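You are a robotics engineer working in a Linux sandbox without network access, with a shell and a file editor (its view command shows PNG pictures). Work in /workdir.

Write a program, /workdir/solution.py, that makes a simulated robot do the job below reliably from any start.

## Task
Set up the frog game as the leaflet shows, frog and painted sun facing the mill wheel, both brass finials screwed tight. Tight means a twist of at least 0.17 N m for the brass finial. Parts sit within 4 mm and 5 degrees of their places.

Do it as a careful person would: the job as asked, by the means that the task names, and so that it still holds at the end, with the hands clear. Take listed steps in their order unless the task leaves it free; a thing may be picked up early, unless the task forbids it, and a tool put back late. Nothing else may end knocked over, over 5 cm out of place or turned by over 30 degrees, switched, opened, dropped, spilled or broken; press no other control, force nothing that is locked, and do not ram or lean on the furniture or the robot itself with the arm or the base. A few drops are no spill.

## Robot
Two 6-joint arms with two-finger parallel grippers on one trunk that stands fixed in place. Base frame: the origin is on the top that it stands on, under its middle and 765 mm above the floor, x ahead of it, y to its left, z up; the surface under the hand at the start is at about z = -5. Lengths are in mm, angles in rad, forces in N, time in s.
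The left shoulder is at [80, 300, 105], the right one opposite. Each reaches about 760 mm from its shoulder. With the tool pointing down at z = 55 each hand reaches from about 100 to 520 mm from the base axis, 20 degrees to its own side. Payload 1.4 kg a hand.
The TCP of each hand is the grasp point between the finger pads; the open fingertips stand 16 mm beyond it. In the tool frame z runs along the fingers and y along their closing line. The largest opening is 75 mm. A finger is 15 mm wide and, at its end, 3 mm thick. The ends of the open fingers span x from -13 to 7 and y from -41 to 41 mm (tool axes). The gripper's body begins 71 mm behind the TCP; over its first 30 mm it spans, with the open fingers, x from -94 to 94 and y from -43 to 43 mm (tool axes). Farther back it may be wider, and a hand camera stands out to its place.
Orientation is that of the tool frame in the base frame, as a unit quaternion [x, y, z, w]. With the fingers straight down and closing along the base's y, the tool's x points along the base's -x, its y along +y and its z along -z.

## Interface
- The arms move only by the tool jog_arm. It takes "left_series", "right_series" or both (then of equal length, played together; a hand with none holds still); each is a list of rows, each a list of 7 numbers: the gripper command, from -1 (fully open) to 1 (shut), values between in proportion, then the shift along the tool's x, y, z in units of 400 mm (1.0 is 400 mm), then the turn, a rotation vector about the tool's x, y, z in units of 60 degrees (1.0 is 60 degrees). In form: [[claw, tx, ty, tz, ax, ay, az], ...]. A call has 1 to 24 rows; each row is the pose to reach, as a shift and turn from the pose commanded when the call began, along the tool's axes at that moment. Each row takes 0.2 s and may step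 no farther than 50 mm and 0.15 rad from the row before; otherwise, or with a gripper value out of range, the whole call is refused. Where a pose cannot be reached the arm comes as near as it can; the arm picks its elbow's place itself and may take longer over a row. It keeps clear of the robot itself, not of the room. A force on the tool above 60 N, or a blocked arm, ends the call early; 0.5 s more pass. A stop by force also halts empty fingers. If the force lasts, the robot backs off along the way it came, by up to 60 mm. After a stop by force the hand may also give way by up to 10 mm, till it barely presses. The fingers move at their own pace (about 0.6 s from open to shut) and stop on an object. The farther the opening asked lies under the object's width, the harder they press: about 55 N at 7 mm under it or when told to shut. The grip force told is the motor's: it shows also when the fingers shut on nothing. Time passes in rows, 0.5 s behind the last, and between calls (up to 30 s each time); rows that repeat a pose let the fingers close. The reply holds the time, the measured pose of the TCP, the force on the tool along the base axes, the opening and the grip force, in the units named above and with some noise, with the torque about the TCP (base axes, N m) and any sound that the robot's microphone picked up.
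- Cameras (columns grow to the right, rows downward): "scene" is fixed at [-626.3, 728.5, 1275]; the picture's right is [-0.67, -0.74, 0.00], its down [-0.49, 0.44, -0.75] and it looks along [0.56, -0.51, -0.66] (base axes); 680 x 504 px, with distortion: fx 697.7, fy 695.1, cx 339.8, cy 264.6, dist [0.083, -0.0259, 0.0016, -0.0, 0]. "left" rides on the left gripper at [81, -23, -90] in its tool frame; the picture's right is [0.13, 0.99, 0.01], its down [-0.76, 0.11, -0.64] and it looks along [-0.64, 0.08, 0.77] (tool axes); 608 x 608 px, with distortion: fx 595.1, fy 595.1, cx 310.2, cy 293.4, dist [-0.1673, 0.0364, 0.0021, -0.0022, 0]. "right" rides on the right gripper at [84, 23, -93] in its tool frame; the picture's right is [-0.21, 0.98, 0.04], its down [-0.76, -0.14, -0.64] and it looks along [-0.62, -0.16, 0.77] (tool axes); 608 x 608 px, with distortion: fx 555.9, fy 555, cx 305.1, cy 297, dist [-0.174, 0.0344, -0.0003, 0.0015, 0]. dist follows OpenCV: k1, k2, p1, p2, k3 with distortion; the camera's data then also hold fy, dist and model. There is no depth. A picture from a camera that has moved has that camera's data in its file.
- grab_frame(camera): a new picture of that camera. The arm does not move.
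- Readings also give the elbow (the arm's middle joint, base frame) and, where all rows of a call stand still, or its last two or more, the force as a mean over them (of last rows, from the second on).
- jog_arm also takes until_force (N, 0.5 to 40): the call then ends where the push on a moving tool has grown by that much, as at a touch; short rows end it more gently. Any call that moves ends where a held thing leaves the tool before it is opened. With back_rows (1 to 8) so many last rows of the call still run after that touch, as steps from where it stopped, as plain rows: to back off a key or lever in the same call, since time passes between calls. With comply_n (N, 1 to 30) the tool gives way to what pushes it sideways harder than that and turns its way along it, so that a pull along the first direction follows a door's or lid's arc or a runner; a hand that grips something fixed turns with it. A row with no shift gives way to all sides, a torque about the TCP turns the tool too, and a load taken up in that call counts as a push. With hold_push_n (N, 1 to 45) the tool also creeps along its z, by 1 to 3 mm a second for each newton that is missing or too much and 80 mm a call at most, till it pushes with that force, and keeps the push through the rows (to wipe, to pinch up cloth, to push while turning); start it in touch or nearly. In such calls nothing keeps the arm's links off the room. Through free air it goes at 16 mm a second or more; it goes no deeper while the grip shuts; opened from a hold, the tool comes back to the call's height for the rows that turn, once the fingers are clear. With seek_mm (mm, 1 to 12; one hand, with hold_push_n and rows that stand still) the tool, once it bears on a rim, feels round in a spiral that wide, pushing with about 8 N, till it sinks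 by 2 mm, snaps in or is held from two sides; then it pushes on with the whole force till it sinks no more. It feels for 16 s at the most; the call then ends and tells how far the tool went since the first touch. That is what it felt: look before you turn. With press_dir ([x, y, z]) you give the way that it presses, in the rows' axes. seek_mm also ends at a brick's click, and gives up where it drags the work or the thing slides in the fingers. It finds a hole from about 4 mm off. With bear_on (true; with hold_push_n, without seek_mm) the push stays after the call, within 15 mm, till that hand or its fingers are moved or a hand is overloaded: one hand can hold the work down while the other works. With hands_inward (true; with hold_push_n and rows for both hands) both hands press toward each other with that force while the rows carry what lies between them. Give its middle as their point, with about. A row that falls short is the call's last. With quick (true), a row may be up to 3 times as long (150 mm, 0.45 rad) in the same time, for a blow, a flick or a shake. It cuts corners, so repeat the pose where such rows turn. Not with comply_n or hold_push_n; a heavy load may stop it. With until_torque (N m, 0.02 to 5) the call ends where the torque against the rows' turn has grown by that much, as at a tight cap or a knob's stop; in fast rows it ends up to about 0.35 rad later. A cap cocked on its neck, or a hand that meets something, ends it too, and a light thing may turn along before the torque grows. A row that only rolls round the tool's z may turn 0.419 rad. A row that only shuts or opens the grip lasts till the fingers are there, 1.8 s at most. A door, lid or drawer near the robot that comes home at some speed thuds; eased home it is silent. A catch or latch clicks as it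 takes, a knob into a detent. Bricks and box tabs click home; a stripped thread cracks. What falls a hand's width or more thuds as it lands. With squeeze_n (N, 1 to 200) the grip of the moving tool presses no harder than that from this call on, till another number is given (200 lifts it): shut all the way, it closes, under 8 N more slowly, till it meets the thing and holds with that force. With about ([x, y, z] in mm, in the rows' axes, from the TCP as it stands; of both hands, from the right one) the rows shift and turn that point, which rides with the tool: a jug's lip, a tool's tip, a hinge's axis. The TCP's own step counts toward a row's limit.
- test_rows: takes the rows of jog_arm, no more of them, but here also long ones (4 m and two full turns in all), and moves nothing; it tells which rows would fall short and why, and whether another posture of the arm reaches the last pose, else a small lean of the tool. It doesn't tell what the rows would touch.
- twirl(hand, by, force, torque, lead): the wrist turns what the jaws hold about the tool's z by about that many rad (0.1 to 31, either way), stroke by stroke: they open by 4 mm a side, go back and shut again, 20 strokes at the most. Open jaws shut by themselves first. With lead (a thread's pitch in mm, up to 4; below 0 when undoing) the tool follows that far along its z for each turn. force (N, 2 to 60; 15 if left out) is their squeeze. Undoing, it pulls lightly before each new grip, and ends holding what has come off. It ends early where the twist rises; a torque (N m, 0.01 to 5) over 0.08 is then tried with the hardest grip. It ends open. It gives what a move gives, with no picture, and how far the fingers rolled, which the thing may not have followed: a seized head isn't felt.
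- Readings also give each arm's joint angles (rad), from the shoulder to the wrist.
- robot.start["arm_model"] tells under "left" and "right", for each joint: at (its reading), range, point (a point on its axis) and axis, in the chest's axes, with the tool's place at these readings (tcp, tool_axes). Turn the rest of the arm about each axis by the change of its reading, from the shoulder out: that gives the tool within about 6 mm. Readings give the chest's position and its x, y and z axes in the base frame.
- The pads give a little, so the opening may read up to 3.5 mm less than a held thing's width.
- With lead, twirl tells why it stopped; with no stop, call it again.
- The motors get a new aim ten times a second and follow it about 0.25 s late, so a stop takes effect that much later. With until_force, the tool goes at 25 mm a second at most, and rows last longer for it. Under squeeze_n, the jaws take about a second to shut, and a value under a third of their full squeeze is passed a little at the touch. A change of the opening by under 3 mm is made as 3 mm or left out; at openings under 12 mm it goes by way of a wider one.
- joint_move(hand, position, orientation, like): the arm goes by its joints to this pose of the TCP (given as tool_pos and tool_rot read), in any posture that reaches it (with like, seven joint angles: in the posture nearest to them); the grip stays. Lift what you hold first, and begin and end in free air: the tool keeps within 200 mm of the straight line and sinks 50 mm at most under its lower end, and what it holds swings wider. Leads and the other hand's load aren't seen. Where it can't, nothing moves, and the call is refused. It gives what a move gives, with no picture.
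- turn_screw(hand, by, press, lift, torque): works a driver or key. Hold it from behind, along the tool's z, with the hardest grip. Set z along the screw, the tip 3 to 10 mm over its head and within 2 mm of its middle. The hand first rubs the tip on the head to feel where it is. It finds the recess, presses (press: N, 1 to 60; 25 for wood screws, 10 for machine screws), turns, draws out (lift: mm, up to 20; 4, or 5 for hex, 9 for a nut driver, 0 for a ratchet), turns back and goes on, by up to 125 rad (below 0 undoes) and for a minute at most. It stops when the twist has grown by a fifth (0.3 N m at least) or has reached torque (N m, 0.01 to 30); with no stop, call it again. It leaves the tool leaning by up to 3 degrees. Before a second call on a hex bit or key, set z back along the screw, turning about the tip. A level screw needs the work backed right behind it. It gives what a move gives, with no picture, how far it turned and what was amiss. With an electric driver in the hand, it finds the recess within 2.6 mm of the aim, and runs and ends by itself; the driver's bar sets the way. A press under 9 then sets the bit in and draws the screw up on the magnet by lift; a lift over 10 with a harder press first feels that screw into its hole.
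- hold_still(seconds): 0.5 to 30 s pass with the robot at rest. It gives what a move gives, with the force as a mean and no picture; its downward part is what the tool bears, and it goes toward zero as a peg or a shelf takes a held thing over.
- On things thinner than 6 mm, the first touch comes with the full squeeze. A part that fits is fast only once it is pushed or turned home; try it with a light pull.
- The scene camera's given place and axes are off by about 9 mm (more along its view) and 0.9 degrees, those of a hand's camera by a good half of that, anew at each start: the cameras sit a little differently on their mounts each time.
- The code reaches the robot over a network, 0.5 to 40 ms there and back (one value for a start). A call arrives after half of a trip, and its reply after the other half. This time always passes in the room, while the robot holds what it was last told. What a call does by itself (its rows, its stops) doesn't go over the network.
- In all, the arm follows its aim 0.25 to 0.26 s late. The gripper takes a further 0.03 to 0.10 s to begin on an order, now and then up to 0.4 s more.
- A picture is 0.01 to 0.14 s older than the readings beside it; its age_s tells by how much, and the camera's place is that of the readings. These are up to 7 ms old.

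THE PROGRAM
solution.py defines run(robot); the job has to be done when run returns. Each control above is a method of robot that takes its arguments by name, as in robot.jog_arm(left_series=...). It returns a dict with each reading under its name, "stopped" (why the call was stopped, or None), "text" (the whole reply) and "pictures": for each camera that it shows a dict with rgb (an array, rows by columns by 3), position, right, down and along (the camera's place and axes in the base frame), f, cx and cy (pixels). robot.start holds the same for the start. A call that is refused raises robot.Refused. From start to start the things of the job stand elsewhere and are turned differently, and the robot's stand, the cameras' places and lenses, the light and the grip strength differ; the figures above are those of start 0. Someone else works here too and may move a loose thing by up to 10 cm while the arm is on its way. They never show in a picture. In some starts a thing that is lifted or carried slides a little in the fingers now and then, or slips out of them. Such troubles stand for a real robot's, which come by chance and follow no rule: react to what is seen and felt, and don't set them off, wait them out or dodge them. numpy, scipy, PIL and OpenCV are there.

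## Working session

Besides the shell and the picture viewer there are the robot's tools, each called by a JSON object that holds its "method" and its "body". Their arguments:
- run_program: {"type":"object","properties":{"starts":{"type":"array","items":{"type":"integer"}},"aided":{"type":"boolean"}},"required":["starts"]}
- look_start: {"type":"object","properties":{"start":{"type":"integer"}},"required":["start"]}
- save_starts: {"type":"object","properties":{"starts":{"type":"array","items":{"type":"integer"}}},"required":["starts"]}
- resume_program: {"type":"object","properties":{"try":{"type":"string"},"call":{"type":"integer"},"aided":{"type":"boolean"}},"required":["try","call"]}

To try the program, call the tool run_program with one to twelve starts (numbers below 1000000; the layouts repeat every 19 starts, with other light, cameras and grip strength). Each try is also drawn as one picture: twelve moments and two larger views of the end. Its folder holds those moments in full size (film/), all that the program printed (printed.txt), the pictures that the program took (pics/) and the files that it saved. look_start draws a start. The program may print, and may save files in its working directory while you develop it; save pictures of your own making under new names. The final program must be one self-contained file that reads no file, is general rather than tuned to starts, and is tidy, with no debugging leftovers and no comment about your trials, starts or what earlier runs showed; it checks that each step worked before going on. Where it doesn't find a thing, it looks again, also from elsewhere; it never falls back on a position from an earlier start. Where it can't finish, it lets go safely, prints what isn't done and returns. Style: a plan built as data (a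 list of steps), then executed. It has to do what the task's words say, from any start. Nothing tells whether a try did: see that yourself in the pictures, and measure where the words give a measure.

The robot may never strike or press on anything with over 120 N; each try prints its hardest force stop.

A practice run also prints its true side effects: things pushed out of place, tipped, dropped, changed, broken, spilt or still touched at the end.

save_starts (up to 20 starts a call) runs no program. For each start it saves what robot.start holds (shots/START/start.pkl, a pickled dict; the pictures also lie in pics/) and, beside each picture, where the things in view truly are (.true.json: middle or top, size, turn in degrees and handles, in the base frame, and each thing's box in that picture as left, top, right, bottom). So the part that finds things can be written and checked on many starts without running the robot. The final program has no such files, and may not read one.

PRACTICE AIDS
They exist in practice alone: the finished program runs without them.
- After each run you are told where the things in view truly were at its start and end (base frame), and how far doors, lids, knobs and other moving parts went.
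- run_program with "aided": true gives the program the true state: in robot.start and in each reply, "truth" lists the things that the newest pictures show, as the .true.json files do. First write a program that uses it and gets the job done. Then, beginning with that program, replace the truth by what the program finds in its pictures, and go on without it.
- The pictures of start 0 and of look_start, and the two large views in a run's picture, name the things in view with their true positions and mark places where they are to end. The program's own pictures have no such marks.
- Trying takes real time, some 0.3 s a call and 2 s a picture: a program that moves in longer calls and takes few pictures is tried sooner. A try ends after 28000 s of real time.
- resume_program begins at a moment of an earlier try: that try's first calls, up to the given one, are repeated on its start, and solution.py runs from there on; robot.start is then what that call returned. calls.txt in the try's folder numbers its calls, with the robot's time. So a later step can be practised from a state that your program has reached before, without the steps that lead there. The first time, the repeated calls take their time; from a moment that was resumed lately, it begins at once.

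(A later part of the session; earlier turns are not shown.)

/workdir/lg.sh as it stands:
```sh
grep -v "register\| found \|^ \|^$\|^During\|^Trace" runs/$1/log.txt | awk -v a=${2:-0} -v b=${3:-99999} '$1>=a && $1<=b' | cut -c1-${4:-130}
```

{"method": "run_program", "body": {"starts": [1014], "aided": true}}

```text
start 1014: the program ran to its end; ended at 577 s after 278 calls; force stops 0; side effects: none; picture: runs/066_start1014/film.png
truly, at the start (base frame, mm): frog game cabinet middle [451.0, -186.0, 27.0], turned -86.0 degrees; grooved post middle [274.0, 9.0, 75.0], turned 96.0 degrees; side fence middle [330.0, 136.0, 61.0], turned -84.0 degrees; mill fork middle [391.0, -381.0, 31.0], turned -95.0 degrees; arched bridge middle [253.0, -611.0, 13.0], turned -159.0 degrees; grooved post middle [414.0, 25.0, 75.0], turned 2.0 degrees; side fence middle [337.0, 77.0, 61.0], turned -84.0 degrees; mill fork middle [396.0, -441.0, 31.0], turned -95.0 degrees; arched bridge middle [405.0, -496.0, 13.0], turned -85.0 degrees; sun panel middle [324.0, 196.0, 74.0], turned -174.0 degrees; mill wheel middle [505.0, -570.0, 21.0], turned 165.0 degrees; brass frog middle [343.0, -593.0, 39.0], turned -127.0 degrees; brass finial middle [541.0, -477.0, 21.0], turned 175.0 degrees; brass finial middle [532.0, -417.0, 21.0], turned -178.0 degrees; unsealed sauce bottle middle [581.0, 368.0, 104.0], turned -12.0 degrees; fence board middle [334.0, 106.0, 16.0], turned -84.0 degrees
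truly, at the end (base frame, mm): frog game cabinet middle [451.0, -186.0, 27.0], turned -86.0 degrees; grooved post middle [274.0, 9.0, 75.0], turned 96.0 degrees; side fence middle [330.0, 136.0, 61.0], turned -84.0 degrees; mill fork middle [369.0, -220.0, 69.0], turned -85.0 degrees; arched bridge middle [253.0, -611.0, 13.0], turned -159.0 degrees; grooved post middle [414.0, 25.0, 75.0], turned 2.0 degrees; side fence middle [337.0, 77.0, 61.0], turned -84.0 degrees; mill fork middle [396.0, -441.0, 31.0], turned -95.0 degrees; arched bridge middle [405.0, -496.0, 13.0], turned -85.0 degrees; sun panel middle [324.0, 196.0, 74.0], turned -174.0 degrees; mill wheel middle [504.0, -573.0, 21.0], turned 165.0 degrees; brass frog middle [448.0, -187.0, 78.0], turned -86.0 degrees; brass finial middle [541.0, -477.0, 21.0], turned 175.0 degrees; brass finial middle [532.0, -417.0, 21.0], turned -178.0 degrees; capper bell middle [343.0, 497.0, 262.0], slid to -0.0 (shut 0.0, open 20.0); crown capper middle [342.0, 512.0, 181.0], turned 4.0 degrees
truly, parts that move: capper bell slides from 0 (shut) to 20 (open) mm: -0 at the start, -0 to -0 on the way, -0 at the end
```

```bash
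cd /workdir; sh lg.sh 066_start1014 150 240 260 | grep -v "locate\|hover\|cabinet"
```

```text
164 survey 20 655 [153.0 20.0 4.0 0.0]
171  examine frog 0.64 1335.53 (0.53 0.01) 2.42
171  move 0 0.71 0 the frog, facing the mill wheel
174  take frog 44 0.62 428.03 [-0.5 -0.1 0.7]
176   shut 45.40 [-0.2 -0.4 -0.8]
177   lift 0 [-3.0 2.8 -7.9]
179   lift 0.50 [-2.1 2.7 -5.2]
180   weight 2.00 45.40
180 ## held
209   dip [0.7 0.3 -5.1]
214   lowered 3 [0.1 0.2 0.7] [0.3 -0.3 0.1]
219  sits frog rl 0.57 702 True [0.7 -0.1 0.7] [-0.2 -0.4 0.6]
219 ## step 1 fork
230  examine fork 0.72 382.50 (1.89 0.02) 1.89
230  move 0 0.52 0 the right mill fork
234  take fork 12 0.82 131.44 [0.9 -1.1 0.2]
236   shut 11.50 [0.2 0.1 -1.0]
236 ## gripped
237 TRUTH gripped [(' fork', [391.0, -382.0, 31.0], -95.0, 0), (' fork', [396.0, -441.0, 31.0], -95.0, 0), ('wheel', [504.0, -573.0, 21.0], 165.0, 11), ('board', [388.0, -472.0, 13.0], -86.0, 0)]
239 TRUTH glided [(' fork', [391.0, -382.0, 53.0], -95.0, 0), (' fork', [396.0, -441.0, 31.0], -95.0, 0), ('wheel', [504.0, -573.0, 21.0], 165.0, 11), ('board', [388.0, -472.0, 13.0], -86.0, 0)]
239   lift 0 [-0.2 -0.1 -2.3]
240   weight 0.46 11.50
```

```bash
cd /workdir && ls && wc -l src/*.py && md5sum final_v1.py solution.py && diff -r src src_v1 && echo same
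```

```text
__pycache__
b.sh
ba.pkl
ba.py
bad.sh
cabfit.py
cam.py
chk.py
crops.py
dev.py
e1.py
e2.py
e3.py
e4.py
e5.py
e6.py
e7.py
ed.py
ends.py
ex1.py
ex10.py
ex11.py
ex12.py
ex13.py
ex14.py
ex15.py
ex16.py
ex17.py
ex18.py
ex19.py
ex2.py
ex20.py
ex21.py
ex22.py
ex23.py
ex3.py
ex4.py
ex5.py
ex6.py
ex7.py
ex8.py
ex9.py
exhead.py
fin.py
final.py
final_v1.py
fitall.py
frogpose.pkl
kcal.py
kcal2.py
kcal3.py
kin.py
lg.sh
lib.py
meas.py
mfit.py
mon.sh
mon.txt
mont.py
mv.py
par.sh
pics
probe.py
pv.py
runs
shots
sim.py
solution.py
src
src_ctx10
src_ctx11
src_ctx12
src_ctx13
src_ctx5
src_ctx9
src_v1
start0
sv
t1.py
t10.py
t11.py
t12.py
t13.py
t14.py
t15.py
t16.py
t17.py
t18.py
t19.py
t2.py
t20.py
t21.py
t22.py
t23.py
t24.py
t25.py
t26.py
t27.py
t28.py
t29.py
t3.py
t30.py
t31.py
t32.py
t33.py
t34.py
t35.py
t36.py
t37.py
t38.py
t39.py
t4.py
t40.py
t41.py
t42.py
t43.py
t44.py
t45.py
t46.py
t47.py
t48.py
t49.py
t5.py
t50.py
t51.py
t52.py
t53.py
t54.py
t55.py
t56.py
t57.py
t58.py
t59.py
t6.py
t60.py
t61.py
t62.py
t63.py
t64.py
t65.py
t66.py
t67.py
t68.py
t69.py
t7.py
t70.py
t71.py
t72.py
t73.py
t74.py
t75.py
t76.py
t77.py
t78.py
t79.py
t8.py
t80.py
t81.py
t82.py
t83.py
t84.py
t85.py
t86.py
t87.py
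t88.py
t89.py
t9.py
t90.py
t91.py
tab.py
tr.py
tru.py
v
vw.py
   130 src/a_base.py
   250 src/b_cam.py
   206 src/b_solid.py
   229 src/c_parts.py
   290 src/d_arm.py
   376 src/e_room.py
   225 src/f_find.py
   291 src/g_scout.py
   433 src/h_fit.py
   169 src/i_job.py
  2599 total
66f0757e9d42833e70241db43becf4d0  final_v1.py
b22448ff1a67cf6f59bc4f9afbfffea8  solution.py
same
```

```bash
cd /workdir && cat src/h_fit.py
```

```text
# ---------------------------------------------------------------- handling the parts

KNOB, KNOB_WIDTH, THREAD_PITCH = 21.0, 25, 1.4
FENCE_CORNER, FENCE_TAB = 132.3 * X, -12.0 * Z


def in_place(thing, goal):
    """Whether a thing fills the shape that it would have at a goal, a little more closely than the task asks."""
    solid, off = thing.kind.solid, inv(goal) @ thing.pose
    moved = apply(off, solid.middle) - solid.middle
    return (np.linalg.norm(goal[:3, :3] @ moved * [1, 1, 1.4]) < 3.4
            and solid.distance(apply(off, solid.corners) - moved).max() < 0.6 + 2.5 * DEG * solid.radius)


def leaning(angle, height):
    """The panel over its seat, with its top leaning toward the sun's side."""
    return shift(0, 0, height) @ turn(X, -angle)


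def rearing(angle, height, back=2.0):
    """A fence over its seat, with its tall end raised."""
    return shift(-back, 0, height) @ about(FENCE_CORNER, turn(Y, -angle))


class Fitter(Scout):
    """Takes parts with the right hand and fits them while the left hand watches.

    Seats, and the poses that a held part is steered through, are in the cabinet's frame.
    """

    taken_from = None

    # ------------------------------------------------------------ taking and leaving

    def take(self, thing, move):
        arm, kind = self.right, thing.kind
        grip = move.grip @ move.pick.skew
        arm.set_width(move.width + move.pick.spare)
        self.travel_to(arm, thing.pose @ grip @ shift(0, 0, -APPROACH))
        arm.settle(thing.pose @ grip @ shift(0, 0, -APPROACH), PAD * Z, 1.0, 2)
        view = self.picture(arm)
        doubt, screens = spread_about(grip, spread(1.0, 0.6)), self.room.screens(thing.middle, [thing])
        starts = [shift(view.pose[:3, :3] @ off) @ thing.pose for off in block((-2.5, 0, 2.5), (-2.5, 0, 2.5), [0])]
        fit = max((fit_solid([view], kind.solid, thing.pose, doubt, screens, (12, 8, 5, 3, 2, 2), 0.1, start)
                   for start in starts), key=lambda f: f.score)
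        trace(' take', kind.name, move.width, fit.score, fit.shown, (inv(thing.pose @ grip) @ fit.pose @ grip)[:3, 3])
        keep_fit([view], kind.name, fit)
        if fit.score < 0.3 and fit.shown > 30:
            raise Trouble(f"the {kind.name} has moved")
        thing.pose = fit.pose
        arm.glide([thing.pose @ grip], 9.0, 2)
        off = apply(inv(thing.pose @ grip) @ arm.tool, PAD * Z) - PAD * Z
        if np.linalg.norm(off) < 5:
            arm.grip(0, squeeze_n=200)
        trace('  shut', arm.width, off)
        if not -4.9 < arm.width - move.width < 3.1:
            self.let_go(move.width + move.pick.spare)
            raise Trouble(f"the fingers missed the {kind.name}")
        arm.load, arm.held, self.taken_from = thing, shift(-off[0], 0, -off[2]) @ inv(move.grip), thing.pose
        gripped = arm.tool
        if not (self.rock_out() if self.room.jammed(thing) else self.lift()):
            arm.glide([gripped], 5.0)
            self.let_go(move.width + move.pick.spare)
            raise Trouble(f"the {kind.name} is stuck")

    def unwedge(self):
        """Frees a panel that is jammed in one slot of the rack because its other end stands beside the other slot.

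        That end, the lower one, is raised above its slot, as far as the arm reaches.
        """
        arm, panel = self.right, self.taken_from
        side = np.sign(panel[2, 0])
        tools = [shift(2 * Z) @ panel @ about((70 * side, 0, 10), turn(Y, side * angle * DEG)) @ inv(arm.held)
                 for angle in range(0, 15, 2)]
        arm.glide([tool for tool in tools if arm.solve(tool)[1] > 0], 4.0, 2, 1.0 * Z)
        trace('  unwedged', arm.solve(tools)[1], arm.tool[:3, 3] - tools[-1][:3, 3], rotvec(arm.tool @ inv(tools[-1])) / DEG)

    def rock_out(self):
        """Rocks a jammed fork in its holder, pulling against the board's weight.  Gives whether it came free."""
        arm, fork = self.right, self.right.load.pose
        rocking = np.array([about(apply(fork, -7 * Z), turn(fork[:3, 0], angle * DEG)) @ arm.tool
                            for angle in (10, -10, 10, -10, 10, -10, 0)])
        for height in np.arange(0, 60, 2).clip(None, 28):
            arm.glide(shift(0, 0, height) @ rocking, 24.0, 2, 1.5 * Z)
            trace('  rock', height, arm.tool[2, 3] - rocking[-1, 2, 3] - height, arm.width)
            if height >= 24 and arm.tool[2, 3] > rocking[-1, 2, 3] + height - 0.5:
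                return True
        return False

    def lift(self):
        """Raises the held part, twisting it and pulling harder where it sticks.  Gives whether it came free."""
        arm, kind = self.right, self.right.load.kind
        top, middle = shift(0, 0, kind.rise) @ arm.tool, arm.load.middle
        twists = [about(middle, turn(Z, angle * DEG)) @ top for angle in (4, -4, 3, -3, 1.5)]
        for pull in (0, 0.5, 1.5, 3, 4.5, 7) if kind.small else (0, 0.5, 1, 1.5, 2, 2):
            if kind.name == "panel" and 1 * DEG < abs(self.taken_from[2, 0]) < 5 * DEG:
                self.unwedge()
            arm.glide([tool for tool in twists if pull and arm.solve(tool)[1] > -0.05] + [top], 8.0, 2, pull * Z)
            trace('  lift', pull, arm.tool[:3, 3] - top[:3, 3])
            if not kind.small:
                arm.shake(top)  # Without the pull, a rack that hangs on draws the hand down.
                trace('  bare', arm.tool[:3, 3] - top[:3, 3], arm.width)
            if arm.tool[2, 3] > top[2, 3] - (7 if kind.small else 10):
                arm.burden = pull * kind.small
                arm.weigh()
                trace('  weight', arm.burden, arm.width)
                return True
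        return False

    def let_go(self, width):
        """Opens the fingers and draws them back."""
        arm = self.right
        arm.load = None
        arm.relax()
        arm.grip(width, squeeze_n=200)
        back = arm.tool @ shift(0, 0, -APPROACH)
        axis = unit(np.cross(back[:3, 3] - arm.base, Z))
        arm.glide([about(back[:3, 3], turn(axis, arm.least_turn(back, back[:3, 3], axis))) @ back])

    def set_down(self, tool):
        arm = self.right
        self.travel_to(arm, shift(0, 0, arm.load.kind.rise) @ tool)
        arm.settle(shift(0, 0, arm.load.kind.rise) @ tool, PAD * Z, 1.5, 2)
        arm.glide([shift(0, 0, -3) @ tool], 4.0, 2, -arm.burden * Z)
        trace('  set down', arm.tool[:3, 3] - tool[:3, 3])
        self.let_go(arm.width + 12)

    # ------------------------------------------------------------ steering a held part

    def holding(self, pose):
        """The pose of the tool that holds the part at a pose."""
        return self.cabinet.pose @ pose @ inv(self.right.held)

    def miss(self, pose, point):
        """How far a point of the held part is from where a pose puts it."""
        return apply(inv(self.cabinet.pose) @ self.right.tool @ self.right.held, point) - apply(pose, point)

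    def correct_load(self, fit):
        if fit.weight > 0.35:
            self.right.load.pose, self.right.held = fit.pose, inv(self.right.tool) @ fit.pose

    def locate_load(self, views, spans, wobbles=0.1):
        """Corrects the pose of the held part to where anchored views show it.

        Till it fits well, it is sought in ever wider spans, as if swung about the closing line, and at last
        about any axis.  Gives the fit's weight.
        """
        arm, thing = self.right, self.right.load
        best, screens = Fit(thing.pose, 0.0, 0.0), self.room.screens(thing.middle, [thing])
        for span, axes, give in [(span, [Y], 0.15) for span in spans] + [(spans[-1], [X, Y, Z], 0.3)]:
            swings = np.arange(-int(span / 1.5), int(span / 1.5) + 1) * 3 / thing.kind.solid.radius
            poses = [arm.tool @ about(PAD * Z, turn(axis, swing)) @ arm.held for swing in swings for axis in axes]
            doubt = spread_about(inv(arm.held) @ shift(PAD * Z), min(span, 6) * spread(0.5, (give, 0.5, give)))
            fit = find_solid(views, thing.kind.solid, poses, span, doubt, screens, wobbles)
            trace('   locate', span, list(np.broadcast_to(wobbles, len(views)).tolist()), fit.score, int(fit.shown), fit.pose[:3, 3] - thing.pose[:3, 3], rotvec(inv(arm.tool) @ fit.pose @ inv(arm.held)) / DEG, np.abs(fit.slips).max(initial=0))
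            keep_fit(views, thing.kind.name, fit)
            if fit.weight > best.weight + 0.08:
                best = fit
            if best.weight > 0.6:
                break
        self.correct_load(best)
        return best.weight

    def triangulate(self, views):
        """Corrects the place of the held part, but not its turn, by anchored views from two sides."""
        thing = self.right.load
        screens = self.room.screens(thing.middle, [thing])
        near = fit_solid(views, thing.kind.solid, thing.pose, spread(0.5, 0.1), screens, (3, 2, 2), 0.1)
        far = find_solid(views, thing.kind.solid, thing.pose, 6, spread(2, 0.1), screens, 0.1)
        trace('   triangulate', near.weight, near.pose[:3, 3] - thing.pose[:3, 3], far.weight, far.pose[:3, 3] - thing.pose[:3, 3])
        self.correct_load(far if far.weight > near.weight + 0.05 else near)

    def approach(self, pose, tip, landmark=None):
        """Brings the held part to a pose and finds it there from three sides; the left hand stays to watch."""
        arm, held, point = self.right, self.right.held, apply(pose, tip) * [0.9, 0.9, 0.6]
        self.travel_to(arm, self.holding(pose))
        views, best_place = [self.watch(self.left, point, 260)], self.left.joints
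        views.append(self.watch(self.left, point, 260, views))
        if self.move_cabinet(views, 6):
            raise Trouble("the cabinet has moved")
        views.append(self.picture(arm))
        anchored = [self.anchor(view, landmark) for view in views]
        if self.locate_load(views, (3, 8, 15), np.where(anchored, 0.1, 1.5)) < 0.4:
            raise Trouble(f"the {arm.load.kind.name} is not to be seen in the fingers")
        if np.greater(gap(inv(held), inv(arm.held)), (8, 5 * DEG)).any():
            raise Trouble(f"the {arm.load.kind.name} has slid in the fingers")
        if not anchored[2]:
            self.triangulate(views[:2])
        self.travel(self.left, best_place)
        arm.glide([self.holding(pose)], 5.0)

    def hover(self, pose, tip, landmark=None):
        """Holds the part still at a pose, with its tip true to half a millimetre."""
        arm = self.right
        arm.glide([self.holding(pose)], 5.0)
        for _ in range(5):
            arm.settle(self.holding(pose), apply(arm.held, tip), 0.7, 3)
            views = [view for view in map(self.picture, self.arms) if self.anchor(view, landmark)]
            if views:
                self.locate_load(views, (1, 8)[:len(views)])
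            trace('  hover', self.miss(pose, tip), rotvec(arm.tool @ inv(self.holding(pose))) / DEG)
            if np.linalg.norm(self.miss(pose, tip) * [1, 1, 0.2]) < 0.6:
                break

    def dip(self, mouth, tip, depth):
        """Lowers the hovering part till its tip would be `depth` below the mouth of its seat."""
        arm = self.right
        for height in (3, 1, -2, -depth):
            aim = self.holding(shift(0, 0, height) @ mouth)
            arm.glide([aim], 2.0)
            arm.trim(aim, apply(arm.held, tip), np.full(3, 0.5 * (height > 0)))
        trace('  dip', self.miss(mouth, tip))

    def feel(self, mouth, tip, sunk):
        """Wiggles the tip on the rim at places all round its aim, pressing lightly.  Gives whether it sank in."""
        arm, places = self.right, np.vstack([-2 * Z, lathe((-2.0, -2.0), sides=6), -2 * Z])
        for place, swing in zip(places, itertools.cycle((0, 1, -1))):
            if -sunk <= self.miss(mouth, tip)[2] < -sunk / 2:
                arm.shake(self.holding(shift(0, 0, -6) @ mouth), 0.6)
            if self.miss(mouth, tip)[2] < -sunk:
                return True
            aim = shift(place) @ about(apply(mouth, tip), turn(Z, swing / arm.load.kind.solid.radius)) @ mouth
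            arm.shake(self.holding(aim), 1.0, -0.8 * Z)
            trace('  shaken', 0, self.miss(mouth, tip))
        return self.miss(mouth, tip)[2] < -sunk

    def enter(self, mouth, tip, landmark=None, sunk=3.0, before=0):
        """Gets the tip of the held part into its seat.  At the pose `mouth` the tip is level with the seat's rim."""
        self.approach(shift(-before, 0, 10) @ mouth, tip, landmark)
        for _ in range(2):
            self.hover(shift(0, 0, 6) @ mouth, tip, landmark)
            self.dip(mouth, tip, 6)
            if self.feel(mouth, tip, sunk):
                return
            self.right.glide([self.holding(shift(0, 0, 10) @ mouth)], 5.0)
        raise Trouble(f"the {self.right.load.kind.name} finds no way into its seat")

    def lower(self, seat):
        """Takes the entered part down till it stops, wiggling and pushing it where it binds."""
        arm, stuck = self.right, 0
        height = self.miss(seat, np.zeros(3))[2]
        while stuck < (4 if height > 1 else 1):
            aim = self.holding(shift(0, 0, max(height - 7, -4)) @ seat)
            if stuck or height < 4:
                arm.shake(aim, 1.0, -(1 + 2 * stuck) * Z)
            else:
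                arm.glide([aim], 4.0)
            now = self.miss(seat, np.zeros(3))[2]
            height, stuck = now, stuck + 1 if now > height - 2 else 0
        trace('  lowered', stuck, self.miss(seat, np.zeros(3)), rotvec(arm.tool @ inv(self.holding(seat))) / DEG)
        self.let_go(arm.width + 12)

    # ------------------------------------------------------------ the ways in which parts go in

    def plug(self, seat):
        """Sets a part's peg, pins or axle straight down into its seat."""
        arm, depth = self.right, self.right.load.kind.depth
        joints, room = arm.solve(self.holding(seat))
        if room < 0 or self.room.clearance(arm, joints, arm.width + 6, [arm.load]) < -4:
            raise Trouble(f"the {arm.load.kind.name} sits too far askew in the fingers")
        self.enter(shift(0, 0, depth) @ seat, -depth * seat[2, :3])
        self.lower(seat)

    def post_at(self, seat):
        return min(self.room.of("post"), key=lambda post: gap(post.pose, self.cabinet.pose @ seat)[0])

    def slide_fence(self, seat):
        """Sets the tall end's corner into the post's groove, levels the fence on the way down, and plugs its tab."""
        arm = self.right
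        corner = apply(self.cabinet.pose @ seat @ rearing(0, 110), FENCE_CORNER)
        angle = max(6 * DEG, arm.least_turn(self.holding(seat @ rearing(0, 110)), corner, -self.cabinet.pose[:3, 1]))
        self.enter(seat @ rearing(angle, POST_HEIGHT), FENCE_CORNER, self.post_at(seat), before=12)
        for share, height in ((1, 80), (0.7, 60), (0.3, 40), (0, 22)):
            arm.glide([self.holding(seat @ rearing(share * angle, height, -2))], 5.0)
            trace('  slide', angle / DEG, self.miss(seat @ rearing(share * angle, height, 0), FENCE_CORNER))
        self.enter(seat @ shift(-FENCE_TAB), FENCE_TAB)
        self.lower(seat)

    def slide_panel(self, seat):
        """Rests the leaning panel in the mouths of both grooves, since the hand can't hold it upright so high."""
        arm, ends = self.right, mirrored(115 * X + 3 * Y, X)
        over = self.cabinet.pose @ seat @ leaning(0, 112)
        lean = max(16 * DEG, arm.least_turn(over @ inv(arm.held), over[:3, 3], -over[:3, 0]))
        self.approach(shift(-18 * X) @ seat @ leaning(lean, 112), np.zeros(3))
        for aside in (0, 1, -1, 2, -2):
            self.hover(seat @ shift(aside * X) @ leaning(lean, 108), np.zeros(3))
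            self.dip(seat @ shift(aside * X) @ leaning(lean, 102), np.zeros(3), 10)
            arm.shake(self.holding(seat @ leaning(lean, 92)))
            trace('  ends', lean / DEG, *self.miss(seat, ends))
            if self.miss(seat, ends)[:, 2].max() < POST_HEIGHT - 2.5:
                mark(self, 'mouths')
                return self.erect_panel(seat, lean)
            arm.glide([self.holding(seat @ leaning(lean, 112))], 5.0)
        raise Trouble("the panel finds no way into the grooves")

    def erect_panel(self, seat, lean):
        """Stands the leaning panel up between the loosened fingers, and lets it down the grooves in a light grip."""
        arm, along = self.right, (self.cabinet.pose @ seat)[:3, 0]
        rising = [(angle, np.interp(angle, (12, 40), (93, 96))) for angle in np.linspace(lean / DEG, 12, 8)]
        sinking = [(8, 90), (2, 84), (-4, 78), (-4, 70), (-2, 50), (-2, -3)]
        arm.load, arm.burden = None, 0.0
        arm.glide([self.holding(seat @ leaning(lean, rising[0][1]))])
        arm.held = arm.held @ shift(0, 0, max(0, apply(inv(arm.held), PAD * Z)[2] - PANEL_GRIP - 2))
        tools = [self.holding(seat @ leaning(angle * DEG, height)) for angle, height in rising + sinking]
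        twisted = max(arm.least_turn(tool, apply(tool, PAD * Z), -along) for tool in tools)
        tools = [about(apply(tool, PAD * Z), turn(along, -twisted * min(1, k / 7))) @ tool
                 for k, tool in enumerate(tools)]
        arm.grip(12 + 17 * np.sin(twisted))
        arm.glide(tools[:8], 5.0, 2)
        arm.grip(0, squeeze_n=4)
        trace('  erect', twisted / DEG, arm.width, arm.tool[:3, 3] - tools[7][:3, 3])
        if arm.width > 3:
            arm.glide(tools[8:], 7.0)
        trace('  slid', arm.width, arm.tool[:3, 3] - tools[-1][:3, 3])
        self.let_go(36)

    def strokes(self, knob):
        """Poses of the tool against a finial's knob at a point, clockwise over the widest angle in easy reach."""
        arm, best = self.right, []
        yaws = np.arctan2(*(knob - arm.base)[1::-1]) + np.arange(72, -73, -4) * DEG
        for pitch in np.arange(44, 70, 4) * DEG:
            tools = np.array([tool_rot(yaw, pitch) @ shift(0, 0, -PAD) for yaw in yaws])
            joints, room = arm.solve(shift(knob) @ tools)
            free = (room > 0.06) & (joints[:, 2] > min(0.85, joints[:, 2].max() - 0.28))
            free[free] = self.room.clearance(arm, joints[free], KNOB_WIDTH + 10, self.room.of("finial")) > 3
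            runs = [[k for k, _ in run] for clear, run in itertools.groupby(enumerate(free), lambda f: f[1]) if clear]
            best = max([best] + [tools[run][max(0, len(run) - 31) // 2:][:31] for run in runs], key=len)
        if len(best) < 6:
            raise Trouble("the hand has no room to turn the finial")
        return best

    def lag(self):
        """How far the right hand is held back from turning clockwise."""
        return -rotvec(self.right.commanded @ inv(self.right.read))[2]

    def set_on_stud(self, seat):
        self.enter(seat @ shift(0, 0, STUD), np.zeros(3), self.post_at(seat), 1.0)
        self.let_go(KNOB_WIDTH + 12)

    def screw_down(self, finial, seat):
        """Turns a finial down its stud, stroke by stroke, till it withstands a firm twist."""
        arm, lowest = self.right, apply(self.cabinet.pose @ seat, KNOB * Z)
        finial.pose = shift(*lowest[:2], finial.pose[2, 3])
        stroke = self.strokes(apply(finial.pose, KNOB * Z))
        tools, asides, place = finial.pose @ shift(KNOB * Z) @ stroke, np.zeros(2), len(stroke) // 2
        arm.set_width(KNOB_WIDTH + 14)
        self.travel_to(arm, tools[place] @ shift(0, 0, -APPROACH))
        arm.glide([tools[place]], 9.0)
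        try:
            for count in range(10 * 90 // len(stroke)):
                arm.glide(tools[place::-1], 44.0, 1)
                arm.grip(0, squeeze_n=18)
                asides[0] += 0.6 * self.side_pull(tools[0])
                arm.glide(shift(-3 * Z) @ tools, 32.0, 1)
                asides[1] += 0.6 * self.side_pull(tools[-1])
                trace('  stroke', len(tools), arm.width, self.lag() / DEG, apply(arm.tool, PAD * Z) - lowest, asides)
                if (count % 4 == 3 or self.lag() > 0.9 * DEG) and self.tighten(tools):
                    return
                arm.grip(KNOB_WIDTH + 10)
                finial.pose[2, 3] = max(finial.pose[2, 3] - THREAD_PITCH * len(stroke) / 90, lowest[2] - KNOB)
                centring = [shift(aside * Y) for aside in np.linspace(*asides, len(stroke))]
                tools = finial.pose @ shift(KNOB * Z) @ stroke @ centring
                place = np.argmin([gap(arm.tool, tool)[1] for tool in tools])
            raise Trouble("the finial does not go tight")
        finally:
            self.let_go(KNOB_WIDTH + 12)

    def side_pull(self, aim):
        """How far the gripped finial has drawn the hand from its aim, along the closing line."""
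        arm = self.right
        off = apply(arm.tool, PAD * Z) - apply(aim, PAD * Z)
        if abs(arm.width - KNOB_WIDTH) > 4 or np.linalg.norm(off[:2]) > 10:
            trace('  off', arm.width, off)
            raise Trouble("the fingers are off the finial")
        return off @ arm.tool[:3, 1]

    def tighten(self, tools):
        """Twists the finial in the hardest grip.  Gives whether it withstood well over the twist asked for.

        The joints are springs, so the twist shows in how far the hand lags behind its command.
        """
        arm, middle = self.right, len(tools) // 2
        arm.grip(KNOB_WIDTH + 10)
        arm.glide(tools[:middle - 3:-1], 44.0)
        arm.shake(tools[middle - 2])
        arm.grip(0, squeeze_n=200)
        for angle in range(3, 28, 2):
            arm.glide([about(apply(tools[0], PAD * Z), turn(Z, -angle * DEG)) @ tools[middle - 2]], 5.0, 1)
            trace('  tighten', angle, self.lag() / DEG)
            if self.lag() > 2.2 * DEG or (angle > 4 and self.lag() < 0.9 * DEG):
                break
        return self.lag() > 2.2 * DEG


# ---------------------------------------------------------------- the plan

@dataclass
class Way:
    """How a part goes in: the Fitter's method, the poses against its seat of which the hand must reach one
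    with a firm grip, and those against that one which it must reach as well."""
    method: object
    goals: tuple = (np.eye(4),)
    above: tuple = ()


@dataclass
class Step:
    words: str
    part: str
    seat: np.ndarray
    way: Way


PLUG, SCREW = Way(Fitter.plug), Way(Fitter.set_on_stud)
BETWEEN_POSTS = Way(Fitter.slide_panel, [leaning(a * DEG, 92) for a in range(18, 52, 3)], [20])
DOWN_THE_POST = Way(Fitter.slide_fence, above=[24, rearing(24 * DEG, 110)])
PLAN = [
    Step("the frog, facing the mill wheel", "frog", shift(0, 0, 0), PLUG),
    Step("the right mill fork", "fork", shift(-85, -27, 0), PLUG),
    Step("the left mill fork", "fork", shift(-85, 27, 0), PLUG),
    Step("the mill wheel", "wheel", shift(-85, 0, 24), PLUG),
    Step("the right bridge", "bridge", shift(-85, -80, 0) @ turn(Z, 90 * DEG), PLUG),
    Step("the left bridge", "bridge", shift(-85, 80, 0) @ turn(Z, 90 * DEG), PLUG),
    Step("the right post", "post", shift(110, -125, 0), PLUG),
    Step("the left post", "post", shift(110, 125, 0), PLUG),
    Step("the panel, its sun facing the mill wheel", "panel", shift(110, 0, 0) @ turn(Z, 90 * DEG), BETWEEN_POSTS),
    Step("the right fence", "fence", shift(-30, -125, 0), DOWN_THE_POST),
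    Step("the left fence", "fence", shift(-30, 125, 0), DOWN_THE_POST),
    Step("the right finial, screwed tight", "finial", shift(110, -125, POST_HEIGHT), SCREW),
    Step("the left finial, screwed tight", "finial", shift(110, 125, POST_HEIGHT), SCREW),
]
```

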